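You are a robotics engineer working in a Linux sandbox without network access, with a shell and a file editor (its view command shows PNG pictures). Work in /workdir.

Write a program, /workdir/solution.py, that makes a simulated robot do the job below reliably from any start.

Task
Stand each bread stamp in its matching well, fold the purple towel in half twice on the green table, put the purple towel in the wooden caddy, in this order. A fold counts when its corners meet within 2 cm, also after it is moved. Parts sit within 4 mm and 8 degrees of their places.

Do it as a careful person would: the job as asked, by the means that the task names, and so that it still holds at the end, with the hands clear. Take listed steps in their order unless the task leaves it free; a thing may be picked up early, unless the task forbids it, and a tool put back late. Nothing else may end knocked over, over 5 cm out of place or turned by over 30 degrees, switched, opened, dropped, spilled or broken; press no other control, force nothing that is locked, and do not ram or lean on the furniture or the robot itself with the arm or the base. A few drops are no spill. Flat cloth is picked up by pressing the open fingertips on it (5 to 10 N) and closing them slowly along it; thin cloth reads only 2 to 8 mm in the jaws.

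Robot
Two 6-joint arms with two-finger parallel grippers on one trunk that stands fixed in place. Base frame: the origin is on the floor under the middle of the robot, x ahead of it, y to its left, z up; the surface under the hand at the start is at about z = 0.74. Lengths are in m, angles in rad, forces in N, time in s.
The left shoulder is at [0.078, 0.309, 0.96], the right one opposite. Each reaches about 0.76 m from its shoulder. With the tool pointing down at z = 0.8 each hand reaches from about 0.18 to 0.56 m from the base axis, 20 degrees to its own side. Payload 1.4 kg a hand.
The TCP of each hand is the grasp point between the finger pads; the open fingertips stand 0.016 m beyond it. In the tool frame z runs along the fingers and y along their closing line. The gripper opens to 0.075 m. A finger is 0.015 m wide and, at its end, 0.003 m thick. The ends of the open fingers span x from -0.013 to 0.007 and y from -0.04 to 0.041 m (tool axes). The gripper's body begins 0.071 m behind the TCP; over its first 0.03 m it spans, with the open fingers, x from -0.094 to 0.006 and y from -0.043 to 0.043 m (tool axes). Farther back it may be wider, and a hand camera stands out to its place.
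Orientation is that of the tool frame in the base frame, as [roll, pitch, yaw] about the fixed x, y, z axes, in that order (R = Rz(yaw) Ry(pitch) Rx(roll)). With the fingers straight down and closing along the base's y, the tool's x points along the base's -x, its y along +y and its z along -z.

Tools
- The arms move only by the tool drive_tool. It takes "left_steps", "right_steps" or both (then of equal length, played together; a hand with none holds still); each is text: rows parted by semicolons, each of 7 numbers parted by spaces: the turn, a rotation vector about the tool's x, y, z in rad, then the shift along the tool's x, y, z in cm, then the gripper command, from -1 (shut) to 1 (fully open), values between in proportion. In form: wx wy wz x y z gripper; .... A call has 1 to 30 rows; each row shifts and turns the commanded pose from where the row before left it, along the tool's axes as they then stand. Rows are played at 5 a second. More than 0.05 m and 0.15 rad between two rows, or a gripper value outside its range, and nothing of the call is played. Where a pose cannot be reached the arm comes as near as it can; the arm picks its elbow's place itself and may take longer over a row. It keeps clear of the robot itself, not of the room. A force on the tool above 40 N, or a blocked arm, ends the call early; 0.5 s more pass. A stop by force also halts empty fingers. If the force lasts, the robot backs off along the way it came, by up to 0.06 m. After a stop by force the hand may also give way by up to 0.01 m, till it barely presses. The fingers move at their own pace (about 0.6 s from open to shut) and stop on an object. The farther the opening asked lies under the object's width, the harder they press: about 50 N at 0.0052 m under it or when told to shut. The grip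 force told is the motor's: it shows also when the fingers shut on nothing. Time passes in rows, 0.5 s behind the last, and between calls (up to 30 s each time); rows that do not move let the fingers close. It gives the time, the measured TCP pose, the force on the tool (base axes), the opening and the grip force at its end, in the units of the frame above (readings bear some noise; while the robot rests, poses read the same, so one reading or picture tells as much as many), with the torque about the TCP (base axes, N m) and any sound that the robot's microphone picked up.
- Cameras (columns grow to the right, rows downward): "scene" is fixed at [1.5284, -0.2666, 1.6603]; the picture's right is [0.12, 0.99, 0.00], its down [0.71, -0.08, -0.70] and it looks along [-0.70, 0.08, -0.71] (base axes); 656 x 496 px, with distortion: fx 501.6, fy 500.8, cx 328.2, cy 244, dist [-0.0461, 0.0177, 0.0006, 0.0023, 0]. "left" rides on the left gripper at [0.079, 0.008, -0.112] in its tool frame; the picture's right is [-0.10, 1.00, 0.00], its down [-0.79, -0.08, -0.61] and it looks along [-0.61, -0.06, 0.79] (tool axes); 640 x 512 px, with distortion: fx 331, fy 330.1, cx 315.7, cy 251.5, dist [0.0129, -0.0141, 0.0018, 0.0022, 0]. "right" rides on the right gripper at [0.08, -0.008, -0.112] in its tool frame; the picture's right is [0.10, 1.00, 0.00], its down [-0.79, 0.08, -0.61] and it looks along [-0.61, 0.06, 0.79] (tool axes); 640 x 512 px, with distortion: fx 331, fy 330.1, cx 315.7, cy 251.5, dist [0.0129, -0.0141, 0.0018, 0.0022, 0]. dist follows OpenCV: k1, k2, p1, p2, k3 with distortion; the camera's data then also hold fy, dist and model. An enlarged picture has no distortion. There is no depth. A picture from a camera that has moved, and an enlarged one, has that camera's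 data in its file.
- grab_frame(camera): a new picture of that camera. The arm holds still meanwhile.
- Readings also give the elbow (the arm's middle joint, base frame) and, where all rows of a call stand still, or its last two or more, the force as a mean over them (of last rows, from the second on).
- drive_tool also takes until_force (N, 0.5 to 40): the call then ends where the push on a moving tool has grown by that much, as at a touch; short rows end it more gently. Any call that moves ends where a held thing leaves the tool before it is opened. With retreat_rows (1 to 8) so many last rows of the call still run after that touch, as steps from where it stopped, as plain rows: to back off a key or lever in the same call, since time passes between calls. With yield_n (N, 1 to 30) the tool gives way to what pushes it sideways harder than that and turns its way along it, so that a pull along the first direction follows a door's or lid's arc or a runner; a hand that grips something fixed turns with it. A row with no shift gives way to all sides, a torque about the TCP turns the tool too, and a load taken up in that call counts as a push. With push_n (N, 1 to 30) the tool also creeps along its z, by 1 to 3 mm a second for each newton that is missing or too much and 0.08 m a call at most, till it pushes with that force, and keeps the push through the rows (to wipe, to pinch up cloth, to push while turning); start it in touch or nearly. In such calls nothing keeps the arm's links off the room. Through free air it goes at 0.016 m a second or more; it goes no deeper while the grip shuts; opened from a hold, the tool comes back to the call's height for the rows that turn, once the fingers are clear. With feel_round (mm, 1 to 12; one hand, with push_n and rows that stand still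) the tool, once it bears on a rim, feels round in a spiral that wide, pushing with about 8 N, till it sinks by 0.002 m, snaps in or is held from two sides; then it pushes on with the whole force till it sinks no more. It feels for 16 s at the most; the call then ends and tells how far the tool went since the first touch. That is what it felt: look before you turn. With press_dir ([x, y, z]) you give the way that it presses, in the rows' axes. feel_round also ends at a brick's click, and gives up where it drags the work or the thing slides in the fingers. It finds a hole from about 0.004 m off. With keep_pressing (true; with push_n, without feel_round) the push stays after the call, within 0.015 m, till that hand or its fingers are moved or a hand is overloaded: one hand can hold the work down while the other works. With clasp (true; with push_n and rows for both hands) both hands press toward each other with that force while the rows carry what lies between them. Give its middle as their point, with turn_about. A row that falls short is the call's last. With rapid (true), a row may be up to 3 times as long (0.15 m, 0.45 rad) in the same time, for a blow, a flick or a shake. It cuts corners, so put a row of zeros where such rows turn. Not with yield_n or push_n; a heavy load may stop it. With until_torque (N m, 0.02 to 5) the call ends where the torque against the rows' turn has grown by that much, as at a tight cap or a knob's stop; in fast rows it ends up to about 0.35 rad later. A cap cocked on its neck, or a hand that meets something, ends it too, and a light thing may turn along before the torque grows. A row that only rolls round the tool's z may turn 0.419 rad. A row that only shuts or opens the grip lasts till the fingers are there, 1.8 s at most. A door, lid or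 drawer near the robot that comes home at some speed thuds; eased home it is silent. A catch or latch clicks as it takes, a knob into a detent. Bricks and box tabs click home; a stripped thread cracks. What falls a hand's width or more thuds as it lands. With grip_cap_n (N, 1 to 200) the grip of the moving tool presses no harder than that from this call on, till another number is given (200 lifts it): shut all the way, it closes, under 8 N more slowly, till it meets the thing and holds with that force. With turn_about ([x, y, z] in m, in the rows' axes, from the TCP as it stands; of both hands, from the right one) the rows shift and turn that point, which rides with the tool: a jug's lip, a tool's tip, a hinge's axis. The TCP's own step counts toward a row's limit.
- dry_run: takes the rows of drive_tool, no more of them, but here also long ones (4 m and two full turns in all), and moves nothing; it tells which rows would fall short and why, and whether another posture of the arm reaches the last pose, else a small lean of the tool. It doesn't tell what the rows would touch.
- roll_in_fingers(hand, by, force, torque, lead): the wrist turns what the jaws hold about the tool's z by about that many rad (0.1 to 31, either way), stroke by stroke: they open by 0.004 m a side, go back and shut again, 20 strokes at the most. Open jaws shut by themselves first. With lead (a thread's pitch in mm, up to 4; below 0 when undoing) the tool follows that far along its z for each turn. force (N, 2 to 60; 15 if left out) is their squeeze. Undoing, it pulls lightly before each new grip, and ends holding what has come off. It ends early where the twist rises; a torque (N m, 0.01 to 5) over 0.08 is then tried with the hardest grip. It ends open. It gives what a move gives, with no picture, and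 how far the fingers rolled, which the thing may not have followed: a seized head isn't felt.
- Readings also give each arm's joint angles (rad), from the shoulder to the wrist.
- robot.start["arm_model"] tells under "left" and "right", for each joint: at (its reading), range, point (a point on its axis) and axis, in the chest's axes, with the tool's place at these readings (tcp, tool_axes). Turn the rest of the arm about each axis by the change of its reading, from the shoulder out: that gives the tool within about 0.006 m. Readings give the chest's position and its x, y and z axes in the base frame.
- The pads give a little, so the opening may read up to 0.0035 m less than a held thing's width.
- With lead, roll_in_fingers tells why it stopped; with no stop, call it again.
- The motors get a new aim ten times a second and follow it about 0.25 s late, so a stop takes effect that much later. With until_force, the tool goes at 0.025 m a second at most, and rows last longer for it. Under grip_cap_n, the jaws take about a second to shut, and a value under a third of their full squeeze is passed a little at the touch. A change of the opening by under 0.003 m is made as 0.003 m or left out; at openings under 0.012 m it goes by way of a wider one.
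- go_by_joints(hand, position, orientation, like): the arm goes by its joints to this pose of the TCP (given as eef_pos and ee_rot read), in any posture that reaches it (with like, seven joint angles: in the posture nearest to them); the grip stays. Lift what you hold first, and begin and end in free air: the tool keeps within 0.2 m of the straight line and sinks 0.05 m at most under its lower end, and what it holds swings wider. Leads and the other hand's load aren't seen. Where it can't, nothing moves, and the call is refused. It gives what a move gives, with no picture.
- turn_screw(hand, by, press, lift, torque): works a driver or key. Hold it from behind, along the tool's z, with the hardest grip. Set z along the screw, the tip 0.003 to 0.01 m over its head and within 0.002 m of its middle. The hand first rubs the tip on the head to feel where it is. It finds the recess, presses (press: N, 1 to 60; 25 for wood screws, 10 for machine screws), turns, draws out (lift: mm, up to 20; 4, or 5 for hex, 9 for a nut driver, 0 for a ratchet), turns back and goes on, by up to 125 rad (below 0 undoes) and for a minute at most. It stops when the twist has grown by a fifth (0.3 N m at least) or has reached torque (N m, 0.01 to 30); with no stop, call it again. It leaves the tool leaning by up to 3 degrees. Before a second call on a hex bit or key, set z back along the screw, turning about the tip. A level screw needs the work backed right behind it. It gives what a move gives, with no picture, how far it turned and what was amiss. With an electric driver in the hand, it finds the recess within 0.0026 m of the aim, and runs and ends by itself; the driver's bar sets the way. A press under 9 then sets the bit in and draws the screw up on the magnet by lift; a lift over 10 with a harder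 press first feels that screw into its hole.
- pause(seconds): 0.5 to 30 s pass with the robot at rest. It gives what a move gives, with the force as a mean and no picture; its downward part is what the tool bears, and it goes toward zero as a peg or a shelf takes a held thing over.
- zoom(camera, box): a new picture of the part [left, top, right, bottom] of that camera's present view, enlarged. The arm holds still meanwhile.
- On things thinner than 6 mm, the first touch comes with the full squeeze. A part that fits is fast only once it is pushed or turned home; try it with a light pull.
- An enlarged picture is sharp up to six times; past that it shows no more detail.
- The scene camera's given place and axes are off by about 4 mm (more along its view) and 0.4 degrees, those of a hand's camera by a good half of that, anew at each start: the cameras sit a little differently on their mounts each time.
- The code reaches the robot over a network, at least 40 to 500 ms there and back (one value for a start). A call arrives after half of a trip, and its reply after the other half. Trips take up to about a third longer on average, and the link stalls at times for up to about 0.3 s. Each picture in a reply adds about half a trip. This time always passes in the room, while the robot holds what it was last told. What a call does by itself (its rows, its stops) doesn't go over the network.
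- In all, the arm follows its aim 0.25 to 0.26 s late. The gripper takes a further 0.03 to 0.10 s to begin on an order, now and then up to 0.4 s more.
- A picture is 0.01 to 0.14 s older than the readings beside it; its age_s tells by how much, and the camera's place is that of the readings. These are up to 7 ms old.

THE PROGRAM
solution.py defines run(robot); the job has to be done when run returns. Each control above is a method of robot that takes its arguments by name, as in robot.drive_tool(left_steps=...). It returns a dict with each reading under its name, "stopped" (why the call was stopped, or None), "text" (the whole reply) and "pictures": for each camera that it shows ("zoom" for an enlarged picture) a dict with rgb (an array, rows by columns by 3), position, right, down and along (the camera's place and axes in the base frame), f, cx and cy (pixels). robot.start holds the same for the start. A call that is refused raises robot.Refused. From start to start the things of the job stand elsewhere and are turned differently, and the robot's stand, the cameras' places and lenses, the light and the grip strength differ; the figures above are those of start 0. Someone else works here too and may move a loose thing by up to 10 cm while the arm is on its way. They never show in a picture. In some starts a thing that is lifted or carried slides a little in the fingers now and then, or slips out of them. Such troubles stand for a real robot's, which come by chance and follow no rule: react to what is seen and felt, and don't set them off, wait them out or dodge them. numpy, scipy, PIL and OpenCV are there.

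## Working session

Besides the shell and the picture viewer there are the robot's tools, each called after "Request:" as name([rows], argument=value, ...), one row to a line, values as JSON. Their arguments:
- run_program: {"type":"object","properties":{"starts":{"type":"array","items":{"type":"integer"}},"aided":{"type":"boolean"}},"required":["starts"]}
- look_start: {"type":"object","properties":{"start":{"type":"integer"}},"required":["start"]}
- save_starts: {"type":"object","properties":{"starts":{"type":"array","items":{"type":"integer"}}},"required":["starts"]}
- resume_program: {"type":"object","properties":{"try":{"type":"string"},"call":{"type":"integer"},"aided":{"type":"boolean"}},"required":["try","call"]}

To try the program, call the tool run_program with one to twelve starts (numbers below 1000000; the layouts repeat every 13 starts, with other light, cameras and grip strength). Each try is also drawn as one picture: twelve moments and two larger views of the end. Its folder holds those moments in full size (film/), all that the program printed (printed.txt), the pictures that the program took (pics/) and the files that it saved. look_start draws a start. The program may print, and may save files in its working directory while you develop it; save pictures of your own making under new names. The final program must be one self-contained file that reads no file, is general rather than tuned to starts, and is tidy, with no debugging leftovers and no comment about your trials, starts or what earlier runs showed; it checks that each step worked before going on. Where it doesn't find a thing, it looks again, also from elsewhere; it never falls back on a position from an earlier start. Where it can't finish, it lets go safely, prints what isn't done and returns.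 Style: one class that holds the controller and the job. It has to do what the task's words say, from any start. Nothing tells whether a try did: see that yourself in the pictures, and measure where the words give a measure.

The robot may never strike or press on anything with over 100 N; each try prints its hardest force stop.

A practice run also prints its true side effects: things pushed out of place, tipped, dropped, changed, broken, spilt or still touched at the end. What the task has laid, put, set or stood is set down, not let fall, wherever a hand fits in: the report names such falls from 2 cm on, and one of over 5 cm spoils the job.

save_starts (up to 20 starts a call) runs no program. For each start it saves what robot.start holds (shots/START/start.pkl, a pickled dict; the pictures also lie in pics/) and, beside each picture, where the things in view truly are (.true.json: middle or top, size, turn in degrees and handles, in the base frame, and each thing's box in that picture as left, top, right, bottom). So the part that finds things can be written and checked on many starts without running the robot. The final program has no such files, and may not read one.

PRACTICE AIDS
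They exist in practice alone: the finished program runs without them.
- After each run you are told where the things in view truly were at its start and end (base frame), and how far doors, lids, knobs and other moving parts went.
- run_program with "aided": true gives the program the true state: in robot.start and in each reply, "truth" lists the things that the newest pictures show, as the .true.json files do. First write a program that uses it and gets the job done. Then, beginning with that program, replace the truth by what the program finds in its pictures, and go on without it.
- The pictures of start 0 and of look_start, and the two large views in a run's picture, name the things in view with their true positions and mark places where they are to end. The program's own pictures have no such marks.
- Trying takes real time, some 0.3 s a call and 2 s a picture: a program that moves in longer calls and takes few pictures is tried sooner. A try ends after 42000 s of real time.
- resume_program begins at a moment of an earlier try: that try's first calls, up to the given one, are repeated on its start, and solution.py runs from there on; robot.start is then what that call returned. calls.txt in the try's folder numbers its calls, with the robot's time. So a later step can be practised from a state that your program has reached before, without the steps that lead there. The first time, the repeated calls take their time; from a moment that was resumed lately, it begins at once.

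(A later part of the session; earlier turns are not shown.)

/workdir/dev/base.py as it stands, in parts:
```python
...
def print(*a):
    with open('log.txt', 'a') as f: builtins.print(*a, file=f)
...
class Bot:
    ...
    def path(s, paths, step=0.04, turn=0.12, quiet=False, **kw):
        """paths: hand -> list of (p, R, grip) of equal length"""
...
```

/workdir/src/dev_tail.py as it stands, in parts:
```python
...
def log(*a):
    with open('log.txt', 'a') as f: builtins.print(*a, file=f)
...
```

```bash
cd /workdir; cat src/c_towel.py; wc -l src/x_cloth.py; ls dev
```

```text
    # ---- handling cloth

    def tip(self, hand):
        return fingertips(*self.pose(hand))

    def leaning(self, hand, point, axes, way, *rest, **named):
        """The step to a point with the fingers leaned toward a way as little as the arm's reach allows."""
        for lean in np.arange(0, 1.2, 0.02):
            step = tips_at(point, turn(lean * np.cross(way, Z)) @ axes, *rest, **named)
            if self.room(hand, *step[:2]) > 0.06:
                return step
        raise Trouble(f"the {hand} hand can't reach {point.round(2)}")

    def reaching(self, hand, point, axes, *rest, **named):
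        return self.leaning(hand, point, axes, unit(flat(point) - flat(shoulder(hand))), *rest, **named)

    def holds_cloth(self, hand):
        return self.goal[hand].opening == 0 and 0.0012 < self.width(hand) < 0.02

    def check_hold(self, *hands):
        if not all(map(self.holds_cloth, hands)):
            raise Trouble("the towel is not in the fingers")

    def pinch(self, hands, spots, axes, push):
        """Presses the open fingertips on the cloth and closes them along it."""
        aims, misses = dict(spots), dict.fromkeys(hands, 0)

        def at(hand, height, *rest, **named):
            return tips_at(aims[hand] + height * Z, axes[hand], *rest, **named)

        for _ in range(3):
            aims = {hand: aims[hand] - misses[hand] for hand in hands}
            self.lead({hand: [at(hand, 0.015, 0.04, 0), at(hand, 0.006), at(hand, -0.001, 0.04, 4, 2)] for hand in hands})
            misses = {hand: flat(self.tip(hand)) - spots[hand] for hand in hands}
            self.note(misses=list(misses.values()))
            if max(abs(misses[hand] @ axes[hand][:, 1]) for hand in hands) < 0.0025:
                break
        self.drive({hand: [Step(opening=max(0.017, self.width(hand)), push=push), at(hand, -0.001, 0.017, rows=6)] for hand in hands})
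        self.drive({hand: [at(hand, -0.001, 0.0, push), Step(rows=3)] for hand in hands}, grip_cap_n=40)
        self.note(w=[self.width(hand) for hand in hands], grip=[self.reading[hand + '_grip_force'] for hand in hands])
        for _ in range(3):
            weak = [hand for hand in hands if self.reading[hand + "_grip_force"] < 10]
            if weak:
                self.drive({hand: [tips_at(flat(self.tip(hand)), axes[hand], push=0)] for hand in hands})
                self.drive({hand: [Step(opening=self.width(hand) + 0.004), Step(opening=0.0), Step(rows=2)] for hand in weak})
                self.note(w=[self.width(hand) for hand in hands], grip=[self.reading[hand + '_grip_force'] for hand in hands])

    def slide(self, hand, points, angles, push, jaws=None, opening=FULL_OPENING, exact=None):
        """Presses the open fingertips on cloth and leads it through these points, turned by these angles.

        The jaws may be wanted along a given line, and the length of the slide may be wanted exact along another.
        """
        azimuths = np.arange(0, 2 * np.pi, 0.1) if jaws is None else heading(jaws) + np.array([-1, 1]) * np.pi / 2
        spins, choices = np.array([turn(angle * Z) for angle in angles]), []
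        for azimuth, tilt in product(azimuths, np.arange(-0.6, 0.81, 0.1)):
            axes = spins @ tool_axes(azimuth, tilt)
            positions = points - axes @ FINGERTIP
            room, rolls = self.room(hand, positions + 0.03 * Z, axes).min(), self.joints(hand, positions, axes)[:, 5]
            if room > 0.02 and abs(np.diff(rolls)).max() < 2:
                choices.append((abs(tilt) + 20 * max(0, 0.15 - room) + 0.05 * abs(rolls).max(), positions, axes))
        for _, positions, axes in sorted(choices, key=lambda choice: choice[0]):
            if hand_gaps(positions + 0.005 * Z, axes, opening, self.bodies()).min() > 0.006:
                break
        else:
            raise Trouble(f"the {hand} hand can't slide the towel there")
        leg = points[-1] - points[-2]
        positions[-1] += leg * min(0.3, 0.009 / (np.linalg.norm(leg) + 1e-9))  # as far as the soft joints trail
        steps = [Step(*pose) for pose in zip(positions, axes)]
        self.note(slide=axes[0][:, 2], jaws=axes[0][:, 1], shift=points[-1] - points[0], angle=angles[-1])
        self.travel(hand, Step(positions[0] + 0.035 * Z, axes[0], opening))
        self.lead({hand: [Step(positions[0] + 0.012 * Z), steps[0]._replace(push=push, rows=3)]}, 0.03)
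        end = self.tip(hand) + points[-1] - points[0]
        self.lead({hand: [*steps[1:], Step(rows=1)]}, 0.03)
        for _ in range(0 if exact is None else 4):
            way = exact * np.sign(leg @ exact)
            lack = (end - self.tip(hand)) @ way + 0.002  # the cloth yields before it follows
            self.note(lack=lack)
            if lack < 0.0012:
                break
            self.lead({hand: [Step(self.goal[hand].position + (lack + 0.001) * way, rows=2)]})
        self.lead({hand: [Step(self.pose(hand)[0], push=0, rows=2), Step(self.pose(hand)[0] + 0.04 * Z)]}, 0.03)
        self.travel(hand, Step(*self.rest_pose(hand), FULL_OPENING))

    # ---- finding the towel

    def towel_views(self, middle, width):
        """Views in which to look for the towel, each with its middle: around a point, all over its side of the table, and from a hand."""
        yield self.scene_view(middle, width), middle
        middle = self.table_corner + [0.2, 0.36, 0]
        yield self.scene_view(middle, 1.1), middle
        view = self.look_at(RIGHT, middle, 0.5)
        self.park(RIGHT)
        yield view, middle

    def find_towel(self):
        """The open towel's middle and the directions of its sides, from its far edge."""
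        for view, middle in self.towel_views(self.table_corner + [0.2, 0.28, 0], 0.75):
            points = towel_points(view, middle)
            if len(points) > 0.55 * TOWEL_WIDTH * TOWEL_LENGTH * 1e6:
                far_left, far_right = corner_of(points, X + Y), corner_of(points, X - Y)
                along = unit(far_left - far_right)
                across = np.cross(along, Z)
                whole = np.linalg.norm(far_left - far_right) > TOWEL_LENGTH - 0.015
                far = (far_left + far_right) / 2 if whole else far_left - TOWEL_LENGTH / 2 * along
                return Record(middle=far - TOWEL_WIDTH / 2 * across, across=across, along=along, whole=whole)
        raise Trouble("the towel is not seen lying open")

    def find_folded(self, middle, width, way, height=0.003):
        """The rectangle around the folded towel."""
        for view, middle in self.towel_views(middle, width):
            points = towel_points(view, middle, height)
            points = points[points[:, 1] > self.table_corner[1]]
            pixels = project(view, points)
            if len(points) > 0.12 * TOWEL_WIDTH * TOWEL_LENGTH * 1e6 and (pixels > 4).all() and (pixels < np.array(view.image.shape[1::-1]) - 5).all():
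                return rectangle_of(points, way)
        raise Trouble("the towel is not seen")

    def find_strip(self):
        """The once folded towel. Its right end may hang over the table's edge, so it is measured from its left end."""
        strip = self.find_folded(self.table_corner + [0.1, 0.29, 0], 0.7, Y)
        if strip.breadth > 0.2 or strip.length < 0.3:
            raise Trouble("the towel does not lie folded once")
        strip.middle, strip.length = strip.middle + (strip.length - STRIP_LENGTH) / 2 * strip.along, STRIP_LENGTH
        return strip

    def find_packet(self, height=0.008):
        """The twice folded towel, whose length points to its loop."""
        packet = self.find_folded(self.packet.middle, 0.5, self.packet.along, height)
        if packet.breadth > 0.22 or packet.length > 0.3:
            raise Trouble("the towel does not lie folded twice")
        self.packet = packet
        return packet

    # ---- folding

    def drag_towel(self, towel, shift):
        """Slides the open towel by the side that leads."""
        spots = [towel.middle + (TOWEL_LENGTH / 2 - 0.05) * np.sign(shift @ towel.along) * towel.along + part * towel.across
                 for part in np.arange(-0.11, 0.111, 0.01)]
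        for spot in sorted(spots, key=lambda spot: -unit(spot - towel.middle) @ shift):
            ends = np.array([spot, spot + shift])
            if ends[:, 0].min() > self.table_corner[0] + 0.035:
                with suppress(Trouble):
                    return self.slide(RIGHT, ends - 0.002 * Z, [0, 0], 5, towel.along, 0.05)
        raise Trouble("the towel can't be slid within reach")

    def middle_spots(self, towel, shift=0):
        return {hand: towel.middle + shift + SIDE[hand] * (TOWEL_LENGTH / 2 - HEM_INSET) * towel.along for hand in SIDE}

    def middle_axes(self, hand, towel, spot):
        """How a hand takes the open towel at a spot; the left one has to lean for it. Jaws set askew make the halves hang true."""
        way = turn(0.2 * Z) @ -towel.along
        return self.leaning(hand, spot + 0.03 * Z - 0.004 * towel.along, tool_axes(heading(way), 0), way).axes

    def middle_lean(self, towel, shift=0):
        """How far the hands would lean to take the open towel, if that can be done well within the table's edges."""
        spots = self.middle_spots(towel, shift)
        if all(((spot - self.table_corner)[:2] > [0.045, HEM_INSET + 0.025]).all() for spot in spots.values()):
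            with suppress(Trouble):
                return max(np.arccos(-self.middle_axes(hand, towel, spot)[2, 2]) for hand, spot in spots.items())
        return np.pi

    def towel_within_reach(self):
        """Slides the towel till both hands reach its long middle line."""
        for _ in range(4):
            towel = self.find_towel()
            self.note(lean=self.middle_lean(towel))
            if towel.whole and self.middle_lean(towel) < 0.53:
                return towel
            aside = self.caddy.t[1] - 0.165 - TOWEL_LENGTH / 2 * towel.along[1] - TOWEL_WIDTH / 2 * abs(towel.across[1]) - towel.middle[1]
            shifts = [aside * Y + ahead * X for ahead in np.arange(-0.07, 0.071, 0.01)]
            self.drag_towel(towel, min(shifts, key=lambda shift: max(0.4, self.middle_lean(towel, shift)) + 2 * abs(shift[0])))
        raise Trouble("the towel does not come within reach")

    def see_middle(self, hand, towel, rough):
        """The spot on the open towel's middle line, as the hand sees it that hovers roughly over it."""
        view = self.hand_view(hand)
        points, outward = towel_points(view, rough, 0.001, (0.25, 0.2)), SIDE[hand] * towel.along
        across = (border_of(points, rough - 0.035 * towel.along, towel.across) - rough) @ towel.across - TOWEL_WIDTH / 2
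        along = (border_of(points, rough - 0.07 * towel.across, outward) - rough) @ outward - HEM_INSET
        by_stripes = stripes_beside(view, rough, towel.across) - MIDDLE_STRIPE
        self.note(across=across, along=along, stripes=by_stripes)
        if max(abs(across), abs(along)) > 0.03:
            raise Trouble("the towel is not where it was")
        return rough + next(iter(by_stripes[abs(by_stripes - across) < 0.02]), across) * towel.across + along * outward

    def lifts_evenly(self, hand, towel):
        """Whether a hand has raised the towel in a single ridge along its middle."""
        seen = stripes_beside(self.hand_view(hand), self.tip(hand), towel.across)
        self.note(up=seen, w=self.width(hand), lean=np.arccos(-self.pose(hand)[1][2, 2]), room=self.room(hand, *self.pose(hand)))
        return any((abs(seen[:, None] - nearness * PINCHED_STRIPES) < 0.006).any(0).sum() >= 3 for nearness in (1, 1.06, 1.12))

    def take_middle(self, towel):
        """Pinches up the open towel at two spots; a hand that gets it unevenly smooths it out and tries again."""
        spots, empty = self.middle_spots(towel), list(SIDE)
        axes = {hand: self.middle_axes(hand, towel, spots[hand]) for hand in SIDE}

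        def at(hand, height, *rest, **named):
            return tips_at(spots[hand] + height * Z, axes[hand], *rest, **named)

        self.lead(self.swing({hand: at(hand, 0.03, 0.04) for hand in SIDE}))
        for tries in range(4):
            for hand in empty:
                spots[hand] = self.see_middle(hand, towel, spots[hand])
                axes[hand] = self.middle_axes(hand, towel, spots[hand])
            self.pinch(empty, spots, axes, 7 + tries)
            self.lead({hand: [at(hand, 0.02, push=0, rows=2)] for hand in empty})
            empty = [hand for hand in empty if not (self.holds_cloth(hand) and (tries == 3 or self.lifts_evenly(hand, towel)))]
            if not empty:
                return spots, axes
            self.lead({hand: [at(hand, -0.001, push=5, rows=3), Step(opening=0.046, rows=5), at(hand, 0.03, push=0, rows=2)] for hand in empty})
        raise Trouble("the towel is not in the fingers")

    def fold_lengthwise(self):
        """Lifts the towel by its long middle line, so that the halves hang together, and draws it back onto the table."""
        towel = self.towel_within_reach()
        spots, axes = self.take_middle(towel)
        self.peek(spots)
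        taut = np.linalg.norm(spots[LEFT] - spots[RIGHT]) / 2 + 0.005
        edge = flat([self.table_corner[0], self.caddy.t[1] - 0.41])

        def held(hand, ahead, height, *rest, **named):
            straight = turn(-heading(towel.across) * Z) @ axes[hand]
            return self.leaning(hand, edge + [ahead, SIDE[hand] * taut, height], straight, -Y, *rest, **named)

        self.lead({hand: [held(hand, towel.middle[0] - edge[0] - 0.06, 0.13), held(hand, -0.03, 0.17), held(hand, -0.03, 0.05)] for hand in SIDE}, 0.03)
        self.check_hold(*SIDE)
        self.note(w=[self.width(hand) for hand in SIDE], grip=[self.reading[hand + '_grip_force'] for hand in SIDE])
        self.lead({hand: [held(hand, 0.09, 0.035), held(hand, 0.16, 0.015), held(hand, 0.172, 0.012, 0.024, rows=2),
                          held(hand, 0.19, 0.012, rows=2), held(hand, 0.18, 0.065)] for hand in SIDE}, 0.02)
        self.park(*SIDE)
        self.find_strip()

    def see_hem(self, hand, cloth, inward, inset):
        """Points on the cloth's hem, inset from its open side, on that side and on the table's edge, as a hand sees them."""
        rough = cloth.middle - cloth.length / 2 * cloth.along
        edge, open_side = rough - (rough - self.table_corner) @ inward * inward, SIDE[hand] * cloth.across
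        point = edge + 0.035 * inward + 0.02 * open_side
        view = self.look_at(hand, point, 0.28, swerve=angle_between(point - shoulder(hand), np.cross(inward, Z)))
        side = border_of(towel_points(view, rough), rough + 0.04 * cloth.along, open_side)
        grip = border_of(towel_points(view, rough, rim=False), side - inset * open_side, -cloth.along)
        found = edge_beside(view, grip - (grip - edge) @ inward * inward, inward)
        self.note(rough=rough, side=side, hem=grip, edge=found)
        self.table_corner = self.table_corner + (found - edge) @ inward * inward
        if abs((grip - rough) @ cloth.along) > 0.03 or abs((side - rough) @ open_side - cloth.breadth / 2) > 0.03:
            raise Trouble("the towel is not where it was")
        return Record(grip=grip, side=side, edge=found)

    def hem_over_edge(self, hand, find, place, inward, inset):
        """Slides the cloth till its hem juts past the table's edge at this place along it, but not so far as to droop."""
        along = np.cross(inward, Z)
        for slides in range(6):
            cloth = find()
            middle, angle = cloth.middle - cloth.length / 2 * cloth.along, angle_between(cloth.along, inward)
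            hem = self.see_hem(hand, cloth, inward, inset) if -0.04 < (middle - self.table_corner) @ inward < 0.11 else None
            grip = hem.grip if hem else middle
            short, aside = (grip - self.table_corner) @ inward + OVERHANG, (middle - self.table_corner) @ along - place
            self.note(length=cloth.length, breadth=cloth.breadth, angle=angle, short=short, aside=aside)
            if hem and abs(angle) < 0.1 and abs(aside) < 0.016 and abs(short) < 0.004 + 0.0005 * slides:
                return cloth, hem
            spot = middle + (0.125 if short > -0.03 else cloth.length - 0.125) * cloth.along
            goal = grip - short * inward - aside * along + turn(angle * Z) @ (spot - grip)
            self.slide(hand, np.array([spot, goal]), [0, angle], 5, along, 0.06, inward)
        raise Trouble("the towel does not come to the table's edge")

    def scoop(self, hand, edge, inward):
        """Brings one finger up the table's side under the jutting hem and shuts the jaws on all layers; returns the hand's tilt."""
        def lower_tip(out, up, most, opening, **named):
            for lean in np.arange(most, 0, -0.01):
                axes = edge_axes(inward, lean, tilt)
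                step = tips_at(edge - out * inward + up * Z + opening / 2 * axes[:, 1], axes, opening, **named)
                if (step.position - axes @ WRIST_TO_TCP - self.error[hand][BASE])[0] > CHEST_CLEAR:
                    break
            return step

        for tilt in np.arange(0.27, 0.9, 0.02):
            around = [lower_tip(0.026, 0.02, 0.4, 0.072), lower_tip(0.025, -0.02, 0.5, 0.072), lower_tip(0.001, -0.028, 0.7, 0.072)]
            up = [lower_tip(0.001, -0.006, 0.7, 0.045), lower_tip(-0.001, 0.004, 0.7, 0.02), Step(rows=1)]
            shut = lower_tip(-0.001, 0.004, 0.7, 0.0, rows=3)
            if min(self.room(hand, *step[:2]) for step in (*around, shut)) > 0.2:
                break
        self.travel(hand, around[0])
        self.lead({hand: around[1:]}, 0.02)
        self.show(hand, tag=tilt)
        self.lead({hand: up}, 0.01)
        self.drive({hand: [shut, Step(rows=3)]}, grip_cap_n=40)
        self.raw('RES shut', edge)
        self.check_hold(hand)
        return tilt

    def see_tail(self, strip):
        """The loose corner at the strip's left end, as the right hand sees it."""
        rough = strip.middle + strip.length / 2 * strip.along - strip.breadth / 2 * strip.across
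        view = self.look_at(RIGHT, rough + 0.03 * strip.across, 0.25, swerve=angle_between(rough - shoulder(RIGHT), X))
        return corner_of(towel_points(view, rough, 0.002, (0.06, 0.06)), strip.along - strip.across)

    def fold_across(self):
        """Takes the strip's right hem by its faces and lays it on the left one."""
        strip, hem = self.hem_over_edge(RIGHT, self.find_strip, 0.1, Y, 0.072)
        tail = self.see_tail(strip)
        if np.linalg.norm(self.see_hem(RIGHT, strip, Y, 0.072).grip - hem.grip) > 0.008:
            raise Trouble("the towel has been moved")
        along, across, tilt = strip.along, strip.across, self.scoop(RIGHT, hem.edge, Y)
        start = flat(self.tip(RIGHT))
        bite, aside = (hem.edge - hem.grip) @ along, (start - hem.side) @ across

        def held(point, height, lean, *rest, **named):
            return self.leaning(RIGHT, point + height * Z, edge_axes(Y, lean, tilt), X, *rest, **named)

        self.lead({RIGHT: [held(start + 0.005 * along, 0.03, 0.6), held(start + 0.04 * along, 0.08, 0.3), held(start + 0.12 * along, 0.14, 0)]}, 0.03)
        self.check_hold(RIGHT)
        end = tail + aside * across - (bite - 0.002) * along
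        self.lead({RIGHT: [held(end - 0.19 * along, 0.145, -0.35), held(end - 0.11 * along, 0.1, -0.55), held(end - 0.04 * along, 0.045, -0.7)]}, 0.025)
        with suppress(Trouble):  # the scoop can have drawn the strip along
            beside = tail + 0.03 * across
            drawn = (border_of(towel_points(self.hand_view(RIGHT), beside, 0.002, (0.035, 0.035)), beside, along) - tail) @ along
            end = end + drawn * along * (abs(drawn) < 0.025)
            self.note(bite=bite, aside=aside, tail=tail, drawn=drawn, w=self.width(RIGHT))
            self.raw('RES B', tail)
        self.lead({RIGHT: [held(end - 0.005 * along, 0.028, -0.7), held(end, 0.018, -0.7), Step(rows=1)]}, 0.025)
        self.check_hold(RIGHT)
        self.note(miss=self.tip(RIGHT) - end, w=self.width(RIGHT))
        self.lead({RIGHT: [Step(opening=0.016, rows=3), held(end + 0.032 * along, 0.022, -0.7), held(end + 0.035 * along, 0.1, -0.3)]}, 0.02)
        self.park(RIGHT)
        self.packet = Record(middle=end - 0.1 * along, along=-along)
        self.find_packet()

    # ---- stowing

    def in_compartment(self, x, y, height=0.0):
        return placed(self.caddy, np.array([x, y - 0.036, height]))

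    def turn_packet(self):
        """Slides the folded towel to the caddy's side and turns its loop away from the robot."""
        goal, parts = flat([self.table_corner[0] + 0.145, self.caddy.t[1] - 0.25]), np.linspace(0, 1, 7)
        for _ in range(4):
            packet = self.find_packet()
            angle = angle_between(packet.along, X)
            self.note(length=packet.length, breadth=packet.breadth, miss=packet.middle - goal, angle=angle)
            if abs(angle) < 0.3 and np.linalg.norm(packet.middle - goal) < 0.06:
                return
            points = packet.middle + np.c_[np.minimum(1, 3 * parts), parts, parts] * (goal - packet.middle)
            self.slide(RIGHT, points + 0.003 * Z, parts * (angle + np.clip(0.1 * angle, -0.06, 0.06)), 6)
            self.packet = Record(middle=goal, along=X)
        raise Trouble("the folded towel does not come to the caddy")

    def carry_in(self):
        """Takes the folded towel by its four hems, lifts it till it hangs and lays it in the compartment, loop first.

        It is held near its four loose corners. A swing to the side on the way down spreads out the closed corner, which droops.
        """
        self.turn_packet()
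        packet, hem = self.hem_over_edge(LEFT, self.find_packet, self.table_corner[1] - self.caddy.t[1] + 0.25, X, 0.055)
        self.follow_caddy(self.scene_view(self.caddy.t, 0.62))
        tilt = self.scoop(LEFT, hem.edge, X)
        start = flat(self.tip(LEFT))
        aside = (hem.side - start) @ packet.across - 0.082

        def held(point, lean):
            return self.reaching(LEFT, point, edge_axes(X, lean, tilt))

        def over(x, y, height, lean=0.7):
            return held(self.in_compartment(x, y + aside, height), lean)

        self.go(held(start + [0.015, 0, 0.04], 0.45), held(start + [0.05, 0, 0.13], 0.55), held(start + [0.1, 0, 0.21], 0.6),
                held(start + [0.13, 0, 0.285], 0.6), pace=0.028)
        self.check_hold(LEFT)
        self.go(over(0.113, -0.02, 0.285), Step(rows=2), pace=0.028)
        self.check_hold(LEFT)
        self.raw('RES over', self.in_compartment(0.1, -0.09, 0.12))
        self.go(over(0.113, -0.02, 0.23), over(0.075, 0, 0.19), over(0.023, 0.035, 0.14), over(-0.027, 0.05, 0.095), Step(rows=1), pace=0.02)
        self.raw('RES low', self.in_compartment(0, -0.09, 0.05))
        self.go(over(-0.057, 0.03, 0.06), Step(rows=1), over(-0.075, -0.006, 0.03), Step(rows=1), pace=0.02)
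        self.packet = Record(middle=self.in_compartment(0, 0), along=X)
        self.raw('RES down', self.in_compartment(0, -0.09, 0.05))
        self.go(Step(opening=0.018, rows=3), over(-0.114, -0.003, 0.04), over(-0.126, 0, 0.12, 0.5), pace=0.02)
        self.park(LEFT)

    def stow_towel(self):
        """Brings the folded towel into the caddy and slides it till it lies between the walls."""
        if not covers(self.caddy, self.packet.middle):
            self.carry_in()
        for slides in range(4):
            goal, packet = self.in_compartment(0, 0), self.find_packet(0.016)
            sides = np.array([packet.length * packet.along, packet.breadth * packet.across])
            jut = (abs((packet.middle - goal) @ self.caddy.R) + abs(sides @ self.caddy.R).sum(0) / 2)[:2] - COMPARTMENT
            angle = angle_between(packet.along, self.caddy.R[:, 0])
            self.note(length=packet.length, breadth=packet.breadth, miss=packet.middle - goal, angle=angle, jut=jut)
            if jut.max() < 0.005 + 0.004 * slides:
                return
            if slides < 3:
                self.slide(LEFT, np.array([packet.middle, goal]) + 0.011 * Z, [0, 1.1 * angle], 7)
        raise Trouble("the towel does not lie flat in the caddy")

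    # ---- the job

    def let_go(self):
        """Sets down what the hands hold, opens them and brings them to rest."""
        self.set_stamp_down()
        holding = [hand for hand in SIDE if self.holds_cloth(hand) and self.tip(hand)[2] > TABLE_Z + 0.04]
        with suppress(Trouble):
            if holding:
                self.drive({hand: [Step(self.goal[hand].position + (TABLE_Z + 0.04 - self.tip(hand)[2]) * Z)] for hand in holding}, until_force=15)
        for hand in SIDE:
            self.clear_hand(hand)
        with suppress(Trouble):
            self.park(*SIDE)

    def attempt(self, step):
        """Does a step of the job, beginning anew after a mishap; returns whether it got done."""
        for _ in range(3):
            try:
                step()
                return True
            except (Trouble, self.robot.Refused) as trouble:
                print(f"Stopped: {trouble}.")
                self.let_go()
        return False

    def run(self):
        steps = [("finding the caddy", self.calibrate), ("standing the stamps in their wells", self.stand_stamps),
                 ("the towel's first fold", self.fold_lengthwise), ("the towel's second fold", self.fold_across),
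                 ("putting the towel in the caddy", self.stow_towel), ("the last check of the stamps", self.stand_stamps)]
        while steps and self.attempt(steps[0][1]):
            steps.pop(0)
        print("Not done: " + ", ".join(name for name, _ in steps) + "." if steps else "Done.")
0 src/x_cloth.py
a_head_old.py
a_head_v2.py
aim.py
aim2.py
b_job_old.py
b_job_v2.py
base.py
c1.pkl
c1.py
c2.py
c2_new.pkl
c2_old.pkl
colours.pkl
data.py
draw.py
ends.py
f1.py
f2.py
f3.py
f4.py
f5.py
hang.py
k1.py
k10.py
k11.py
k12.py
k2.py
k3.py
k4.py
k5.py
k6.py
k7.py
k8.py
k9.py
kin0.py
lib.py
loop.py
m1.py
m10.py
m11.py
m2.py
m3.py
m4.py
m5.py
m6.py
m7.py
m8.py
m9.py
mock.py
mont.py
n1.py
n2.py
n3.py
poses.pkl
r5.py
r6.py
r7.py
r8.py
r9.py
reach2.py
s1.py
s2.py
s3.py
s4.py
s5.py
s6.py
s7.py
s8.py
sight.pkl
stripes.py
stv.py
sub.py
t_edge.py
top.py
upchk.py
util.py
views.py
vis.py
vv.py
```

```bash
cd /workdir; cat dev/mock.py | head -40; echo ----; cat dev/s8.py; echo ----; cat dev/stv.py; echo ----; cat dev/views.py; echo ---; for d in runs/*; do n=$(ls $d/*.view 2>/dev/null | wc -l); [ $n -gt 0 ] && t=$(grep -c TAKE $d/log.txt 2>/dev/null) && [ "$t" -gt 0 ] && echo -n "$(basename $d):$n:$t "; done
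```

```text
"""mock.py state.pkl zoom_picture_stem [left_stem right_stem]: runs solution.py on an ideal arm with fixed pictures."""
import sys, os, pickle, json, importlib.util, numpy as np, cv2
from scipy.spatial.transform import Rotation
sys.path.insert(0, '/workdir'); sys.path.insert(0, '/workdir/dev')
import solution as S
from util import loadpic
class Mock:
    class Refused(Exception): pass
    def __init__(s, state, pics):
        d = pickle.load(open(state, 'rb')); s.pose = {h: (np.array(p), np.array(R)) for h, (p, R) in d['aim'].items()}; s.pics = pics; s.w = {h: 0.075 for h in S.SIDE}; s.t = 0
        s.start = s.reply()
    def reply(s, **more):
        r = dict(clock=s.t, stopped=None, text='', truth=[dict(name='purple towel', own_corners=[eval(os.environ.get("C", "[0.33, -0.31, 0.745]"))] * 4, top_z=0, lies_open=0)], **more)
        for h, (p, R) in s.pose.items():
            r.update({h + '_eef_pos': list(p), h + '_ee_rot': list(Rotation.from_matrix(R).as_euler('xyz')), h + '_width': max(s.w[h], 0.004), h + '_grip_force': 50, h + '_force': [0, 0, 0]})
        return r
    def drive_tool(s, **k):
        for h in S.SIDE:
            if h + '_steps' not in k: continue
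            rows = [np.array(r.split(), float) for r in k[h + '_steps'].split(';')]; p, R = s.pose[h]
            for r in rows:
                assert np.linalg.norm(r[:3]) <= 0.15 and np.linalg.norm(r[3:6]) <= 5 and abs(r[6]) <= 1.0001, (h, r)
                p, R = p + R @ r[3:6] / 100, R @ S.turn(r[:3]); s.w[h] = (r[6] + 1) / 2 * 0.075
            s.pose[h] = p, R
        s.t += 0.2 * len(rows) + 0.5
        return s.reply()
    def zoom(s, **k): return s.reply(pictures=dict(zoom=s.pics[0]))
    def grab_frame(s, camera): return s.reply(pictures={camera: s.pics[dict(scene=0, left=1, right=2)[camera] % len(s.pics)]})
    def pause(s, seconds): return s.reply()
m = Mock(os.path.abspath(sys.argv[1]), [loadpic(os.path.abspath(f)) for f in sys.argv[2:]])
os.makedirs('/tmp/mock_start4', exist_ok=True); os.chdir('/tmp/mock_start4'); os.system('rm -f *')
S.JOINT_STIFFNESS = S.JOINT_STIFFNESS * 1e6; S.log = print; S.Dev.hand_view_real = S.Dev.hand_view; S.Dev.show = lambda *a, **k: None
_t = S.Dev.towel
def quiet(s, tag=''): return np.array(s.robot.truth['purple towel']['own_corners'])
S.Dev.towel = quiet
S.run(m); print('mock time', m.t)
----
from s4 import *
j=world(0)
for p in ([0.36,-0.67,0.75],[0.36,-0.6,0.8],[0.36,-0.54,0.865],[0.41,-0.53,0.75]):
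  for lean in (0,0.2,0.4,0.6):
    try: s=j.leaning(RIGHT,np.array(p),turn(lean*X)@tool_axes(0,0.1),X); print(p,lean,s.axes[:,2].round(2))
    except Trouble: print(p,lean,'no')
----
"""python dev/stv.py cols scale run,n[:m] ... : views with the outlines of the stamps as known at that view (or at view m)"""
import sys; sys.path.insert(0, '/workdir/dev')
from views import *
cols, scale = int(sys.argv[1]), float(sys.argv[2]); tiles = []
for a in sys.argv[3:]:
    run, *ns = a.split(',')
    for n in ns:
        n, m = (n.split(':') + [n])[:2]
        d, v = load(run, n); e = load(run, m)[0]; im = cv2.resize(v.rgb, None, fx=scale, fy=scale, interpolation=cv2.INTER_CUBIC if scale > 1 else cv2.INTER_AREA)
        for k, s in e['stamps'].items():
            for p in project(v, placed(s, outline(v, s)[0])) * scale: cv2.circle(im, (int(p[0]), int(p[1])), 0, PAL[k].tolist(), -1)
            if a.count(':'): print(n, k, placed(s, 0.046 * Z).round(3), s.R[:, 2].round(2))
        im = cv2.resize(im, (int(640 * scale), int(512 * scale))); cv2.putText(im, n, (4, 16), 0, 0.5, (255, 255, 0)); tiles.append(im)
while len(tiles) % cols: tiles.append(tiles[0] * 0)
cv2.imwrite('/workdir/v/a.png', np.vstack([np.hstack(tiles[i:i + cols]) for i in range(0, len(tiles), cols)])[..., ::-1])
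----
"""python dev/views.py run cols scale n n n : pictures of saved views with the strongest colour beside them"""
import sys, glob, pickle, numpy as np, cv2
sys.path.insert(0, '/workdir/dev')
from types import SimpleNamespace as Record
src = ''.join(open('/workdir/src/' + f).read() for f in ['a_head.py', 'a_stamps.py', 'a_clear.py'])
exec(src)
PAL = np.uint8([[255,0,0],[255,255,0],[255,255,255],[0,160,0],[0,0,255],[190,120,50],[130,220,170],[250,220,170],[70,70,70],[200,0,200]])
def load(run, n):
    d = pickle.load(open(glob.glob('/workdir/runs/%s/%03d_*.view' % (run, int(n)))[0], 'rb'))
    v = d['view']; v.image = v.rgb.astype(np.float32); v.chance = colour_chances(v.image); return d, v
if __name__ == '__main__':
    run, cols, scale = sys.argv[1], int(sys.argv[2]), float(sys.argv[3]); tiles = []
    for n in sys.argv[4:]:
        d, v = load(run, n); c = v.chance[:10]
        for im in (v.rgb, np.uint8(PAL[c.argmax(0)] * c.max(0)[..., None].clip(0, 1))):
            im = cv2.resize(im, (int(640 * scale), int(512 * scale)), interpolation=cv2.INTER_AREA).copy(); cv2.putText(im, n, (4, 16), 0, 0.5, (255, 255, 0)); tiles.append(im)
    while len(tiles) % cols: tiles.append(tiles[0] * 0)
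    cv2.imwrite('/workdir/v/a.png', np.vstack([np.hstack(tiles[i:i + cols]) for i in range(0, len(tiles), cols)])[..., ::-1])
---
071_start0:39:6 073_start10:33:5 073_start5:51:12 074_start5:12:4 075_start5:30:5 116_start13:64:5 117_start1004:62:5 135_start1003:74:17 135_start1005:45:5 135_start1006:56:8 135_start1007:67:7 157_start1001:88:14 157_start1003:66:6 157_start1005:61:5 157_start1006:70:8 157_start1012:68:7 157_start1013:84:9 
```

```bash
cd /workdir; grep -v "^  TEXT" runs/157_start1001/log.txt | cut -c1-170 | head -90
```

```text
===== calibrate 0 t 0.0 real 0
  note #20 caddy_share 0.6136 moved [-0.0001 -0.0001  0.    ] shift [0 0] score 0.8210999965667725
CAL [0.4781 0.0951 0.74  ] -0.016243072942287128 [ 0.2679 -0.6353  0.74  ] chi 0.42
===== stand_stamps 21 t 40.8 real 154
  note #22 caddy_share 0.9104 moved [-0.0002 -0.0001  0.    ] shift [0 0] score 0.824999988079071
  note #24 caddy 0.894 count 599 values [-0.0005 -0.0067 -0.0018 -0.0013  0.0002  0.0009]
  note #24 kind 0 score 1.0617 seated 0.0042 off [-0.0009 -0.0009  0.0019]
  note #24 kind 4 score 1.0961 seated 0.0177 off [0.004  0.0018 0.0029]
  note #24 kind 3 score 1.47 seated 0.0586 off [-0.0005  0.0001  0.0043]
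  note #24 kind 2 score 0.2509 seated 0.063 off [ 0.0002  0.0002 -0.0043]
  note #24 kind 1 score 1.3902 seated 0.0423 off [-0.     -0.0008 -0.001 ]
  note #26 caddy 0.8382 count 601 values [-0.0026 -0.0072 -0.0019 -0.0015  0.001   0.0009]
  note #26 kind 2 score 0.6106 seated 0.0559 off [-0.0008 -0.0007 -0.003 ]
TAKE #26 4 cost 0.01 0.066 az 0 tilt 18
  note #26 routes 1 lack -0.006
  note #28 seen 0.7869 count 48 shift [ 0.0011  0.0034 -0.0006] way [ 0.0015 -0.0037  1.    ]
  note #33 held 0.6196 first 0.6196 count 57
  note #33 routes 1 lack -0.006
  note #35 held 0.6825 first 0.6825 count 86
  note #35 caddy 0.863 count 378 values [ 0.0101 -0.0005 -0.0027 -0.0017 -0.0001 -0.0002]
  note #35 fix [ 0.0035 -0.001  -0.0105] spin [-0.003  -0.025   0.0012]
  note #39 over [-0.0015 -0.0005 -0.001 ]
  note #41 caddy 0.8964 count 372 values [ 0.0089 -0.0001 -0.0016 -0.0012 -0.0007 -0.0002]
  note #41 left 0.869 count 73 values [-0.0015 -0.0005 -0.0007 -0.0035 -0.0096  0.0001] well [-0.001  -0.0006 -0.0007]
TAKE #41 3 cost 0.11 0.066 az -9 tilt 28
  note #41 routes 1 lack -0.006
  note #43 seen 0.94 count 94 shift [0.0041 0.0029 0.0006] way [-0.004  -0.0028  1.    ]
  note #48 held 0.6483 first 0.6483 count 94
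  note #48 routes 4 lack -0.0003
  note #50 held 0.4776 first 0.4776 count 64
  note #50 caddy 0.9463 count 370 values [-0.0122 -0.0002 -0.0028  0.0022 -0.0022  0.0043]
  note #50 fix [-0.011   0.0055 -0.0303] spin [-0.0253  0.0366  0.0131]
  note #53 over [ 0.019  -0.0011  0.0174]
  note #55 held 0.6723 first 0.2476 count 4
  note #55 caddy 0.8977 count 395 values [ 0.0136  0.0029  0.0018  0.0001 -0.0027  0.0014]
  note #55 fix [ 0.0135 -0.003   0.0049] spin [ 0.0843 -0.3226 -0.0547]
  note #58 held 0.5317 first 0.5317 count 67
  note #58 caddy 0.9004 count 407 values [ 0.012   0.0051  0.0019  0.0004 -0.0012  0.0018]
  note #58 fix [ 0.0005 -0.0019  0.0002] spin [-0.0054 -0.0094  0.0054]
  note #63 over [-0.0001  0.0012 -0.0007]
  note #65 caddy 0.9447 count 393 values [ 0.0073  0.0049  0.0022  0.0001 -0.0006  0.0006]
  note #65 left 0.8523 count 75 values [-0.0012 -0.0007 -0.0006  0.0081 -0.0406  0.0002] well [ 0.0008 -0.0003 -0.0006]
TAKE #65 1 cost 0.01 0.066 az -38 tilt 19
  note #65 routes 1 lack -0.006
  note #67 seen 0.8713 count 88 shift [ 0.0014  0.0037 -0.0008] way [-0.0007 -0.0062  1.    ]
  note #72 held 0.8333 first 0.8333 count 105
  note #72 routes 1 lack -0.006
  note #74 held 0.8489 first 0.8489 count 118
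  note #74 caddy 0.7783 count 723 values [ 0.0056 -0.0002 -0.0027  0.0004 -0.0004  0.0014]
  note #74 fix [-0.0001 -0.0006 -0.0156] spin [ 0.0005 -0.0065 -0.0004]
  note #77 over [-0.0001 -0.     -0.0016]
  note #79 caddy 0.7652 count 691 values [ 0.0047 -0.0035 -0.0015  0.0005 -0.0016  0.0005]
  note #79 left 0.6786 count 76 values [-0.0004  0.0015  0.0023  0.0279  0.0087 -0.0001] well [-0.0008  0.0029  0.0024]
TAKE #79 0 cost 0.01 0.066 az -4 tilt 19
  note #79 routes 1 lack -0.006
  note #81 seen 0.8718 count 102 shift [ 0.0023  0.0051 -0.0002] way [-0.0106 -0.0061  0.9999]
  note #87 held 0.6988 first 0.6988 count 116
  note #87 routes 4 lack -0.0025
  note #89 held 0.8 first 0.8 count 96
  note #89 caddy 0.7686 count 402 values [ 0.0053  0.0018  0.0004 -0.0001 -0.0013  0.0029]
  note #89 fix [ 0.002  -0.0015 -0.0173] spin [0.0001 0.0008 0.    ]
  note #91 over [0.0001 0.0002 0.0003]
  note #93 caddy 0.7854 count 494 values [ 0.0045  0.0027  0.0002  0.0002 -0.0012  0.002 ]
  note #93 left 0.9468 count 89 values [-0.0011  0.0002  0.0018 -0.0016 -0.0125  0.0005] well [-0.0004  0.0001  0.0018]
TAKE #93 2 cost 3.73 0.018 az -20 tilt 20
  note #93 routes 3 lack -0.006
  note #95 seen 0.5333 count 16 shift [-0.0014  0.0088 -0.0125] way [ 0.6451 -0.7175 -0.2626]
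PRINT Looking again: the fingers missed the medium stamp.
  note #103 caddy_share 0.9234 moved [ 0.0072 -0.0259 -0.    ] shift [-10  12] score 0.6973000168800354
  note #105 caddy 0.8753 count 372 values [-0.0006 -0.0038 -0.0005 -0.0006  0.0002  0.0011]
  note #105 kind 0 score 0.0097 seated 0.7877 off [ 0.001   0.0009 -0.0004]
  note #105 kind 4 score 0.0933 seated 1.1588 off [-0.0005 -0.0014 -0.0008]
  note #105 kind 3 score 0.0248 seated 1.0699 off [-0.0007  0.0006 -0.0007]
  note #105 kind 2 score 0.1925 seated 0.0372 off [-0.0005 -0.0022 -0.0044]
  note #105 kind 1 score 0.0381 seated 0.8685 off [-0.0003  0.0004 -0.0005]
  note #107 caddy 0.9004 count 488 values [-0.0059 -0.0039  0.0012 -0.0012 -0.001   0.0005]
  note #107 kind 2 score 0.6055 seated 0.0395 off [-0.0003 -0.0019 -0.0024]
PRINT Looking again: there is no way to take the medium stamp.
  note #109 caddy_share 0.9778 moved [-0.      0.0001  0.    ] shift [0 0] score 0.878600001335144
  note #111 caddy 0.8791 count 371 values [-0.0013 -0.0055  0.002  -0.0015 -0.0013  0.0009]
  note #111 kind 0 score 0.0145 seated 0.9588 off [ 0.0012  0.0007 -0.0004]
  note #111 kind 4 score 0.2115 seated 1.1639 off [-0.0003 -0.0016 -0.0007]
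  note #111 kind 3 score 0.0597 seated 1.1402 off [-0.0006  0.0007 -0.0005]
  note #111 kind 2 score 0.2987 seated 0.0302 off [-0.0005 -0.0024 -0.0034]
  note #111 kind 1 score 0.0396 seated 0.8893 off [-0.0001  0.0005 -0.0005]
  note #113 caddy 0.9056 count 489 values [-0.0056 -0.0034  0.0004 -0.0009 -0.0007  0.0008]
  note #113 kind 2 score 0.6059 seated 0.0409 off [-0.0014 -0.0028 -0.0028]
TAKE #113 2 cost 4.87 0.018 az -9 tilt 7
  note #113 routes 1 lack -0.0034
  note #115 seen 0.4857 count 17 shift [-0.0001  0.008  -0.0053] way [ 0.7812 -0.5722 -0.2496]
```

```bash
cd /workdir; cat > dev/surveys.py <<'EOF'
"""lists the surveys in the runs: (run, scene call, [hand calls])"""
import glob, re, os
def surveys():
    out = []
    for f in sorted(glob.glob('/workdir/runs/*/log.txt')):
        run = f.split('/')[-2]; views = sorted((int(os.path.basename(v)[:3]), v[:-5].split('_')[-1]) for v in glob.glob(os.path.dirname(f) + '/*.view'))
        ns = sorted({int(n) for n in re.findall(r'note #(\d+) kind \d score', open(f).read())}); groups = {}
        for n in ns:
            sc = [m for m, t in views if m < n and t == 'scene']
            if sc and (n, 'left') in views: groups.setdefault(sc[-1], []).append(n)
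        out += [(run, s, h) for s, h in groups.items()]
    return out
if __name__ == '__main__':
    last = None
    for run, s, h in surveys():
        print(('\n' + run + ' L%d' % (int(run.split('start')[1]) % 13) if run != last else ''), s, h, end=''); last = run
EOF
python dev/surveys.py
```

```text
071_start0 L0 21 [23]
073_start10 L10 21 [23]
073_start5 L5 21 [23] 84 [86] 92 [94] 99 [101] 106 [108] 113 [115] 120 [122] 127 [129]
074_start5 L5 1 [3] 10 [12] 16 [18] 22 [24]
075_start5 L5 1 [3] 17 [19] 62 [64, 66] 82 [84]
116_start13 L0 21 [23] 97 [99] 195 [197]
117_start1004 L3 21 [23] 100 [102] 184 [186]
135_start1003 L2 21 [23] 116 [118] 134 [136] 140 [142] 149 [151] 155 [157] 161 [163] 167 [169] 188 [190] 194 [196] 200 [202] 206 [208]
135_start1005 L4 21 [23] 97 [99]
135_start1006 L5 21 [23] 135 [137]
135_start1007 L6 21 [23] 111 [113] 129 [131] 216 [218]
157_start1001 L0 22 [24, 26] 103 [105, 107] 109 [111, 113] 130 [132, 134] 142 [144] 148 [150, 152] 162 [164] 186 [188, 190] 214 [216, 218, 220] 243 [245, 247] 272 [274, 276]
157_start1003 L2 22 [24, 26] 115 [117] 210 [212]
157_start1005 L4 22 [24] 100 [102] 182 [184]
157_start1006 L5 22 [24] 149 [151] 231 [233]
157_start1012 L11 22 [24, 26] 126 [128] 209 [211]
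157_start1013 L12 22 [24] 106 [108] 119 [121] 146 [148] 258 [260, 262] 280 [282]
```

```bash
cd /workdir; python dev/stv.py 3 0.8 157_start1001,22:28,24:28,26:28 157_start1003,22:28,24:28,26:28 157_start1012,22:28,24:28,26:28
```

```text
22 0 [0.561 0.331 0.796] [-0.  0.  1.]
22 4 [0.489 0.298 0.796] [-0. -0.  1.]
22 3 [0.649 0.312 0.796] [-0.  0.  1.]
22 1 [0.428 0.298 0.796] [-0.  0.  1.]
22 2 [0.521 0.163 0.76 ] [ 0.64 -0.72 -0.26]
24 0 [0.561 0.331 0.796] [-0.  0.  1.]
24 4 [0.489 0.298 0.796] [-0. -0.  1.]
24 3 [0.649 0.312 0.796] [-0.  0.  1.]
24 1 [0.428 0.298 0.796] [-0.  0.  1.]
24 2 [0.521 0.163 0.76 ] [ 0.64 -0.72 -0.26]
26 0 [0.561 0.331 0.796] [-0.  0.  1.]
26 4 [0.489 0.298 0.796] [-0. -0.  1.]
26 3 [0.649 0.312 0.796] [-0.  0.  1.]
26 1 [0.428 0.298 0.796] [-0.  0.  1.]
26 2 [0.521 0.163 0.76 ] [ 0.64 -0.72 -0.26]
22 0 [0.558 0.397 0.796] [-0.  0.  1.]
22 4 [0.495 0.373 0.796] [0. 0. 1.]
22 2 [0.337 0.411 0.796] [0. 0. 1.]
22 1 [0.476 0.545 0.76 ] [-0.07  0.98 -0.18]
22 3 [0.629 0.4   0.796] [-0.  0.  1.]
24 0 [0.558 0.397 0.796] [-0.  0.  1.]
24 4 [0.495 0.373 0.796] [0. 0. 1.]
24 2 [0.337 0.411 0.796] [0. 0. 1.]
24 1 [0.476 0.545 0.76 ] [-0.07  0.98 -0.18]
24 3 [0.629 0.4   0.796] [-0.  0.  1.]
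26 0 [0.558 0.397 0.796] [-0.  0.  1.]
26 4 [0.495 0.373 0.796] [0. 0. 1.]
26 2 [0.337 0.411 0.796] [0. 0. 1.]
26 1 [0.476 0.545 0.76 ] [-0.07  0.98 -0.18]
26 3 [0.629 0.4   0.796] [-0.  0.  1.]
22 0 [0.596 0.374 0.796] [ 0. -0.  1.]
22 3 [0.664 0.51  0.755] [-0.11  0.99 -0.08]
22 2 [0.388 0.411 0.796] [0. 0. 1.]
22 1 [0.473 0.394 0.796] [-0.  0.  1.]
22 4 [0.533 0.395 0.796] [-0.  0.  1.]
24 0 [0.596 0.374 0.796] [ 0. -0.  1.]
24 3 [0.664 0.51  0.755] [-0.11  0.99 -0.08]
24 2 [0.388 0.411 0.796] [0. 0. 1.]
24 1 [0.473 0.394 0.796] [-0.  0.  1.]
24 4 [0.533 0.395 0.796] [-0.  0.  1.]
26 0 [0.596 0.374 0.796] [ 0. -0.  1.]
26 3 [0.664 0.51  0.755] [-0.11  0.99 -0.08]
26 2 [0.388 0.411 0.796] [0. 0. 1.]
26 1 [0.473 0.394 0.796] [-0.  0.  1.]
26 4 [0.533 0.395 0.796] [-0.  0.  1.]
```

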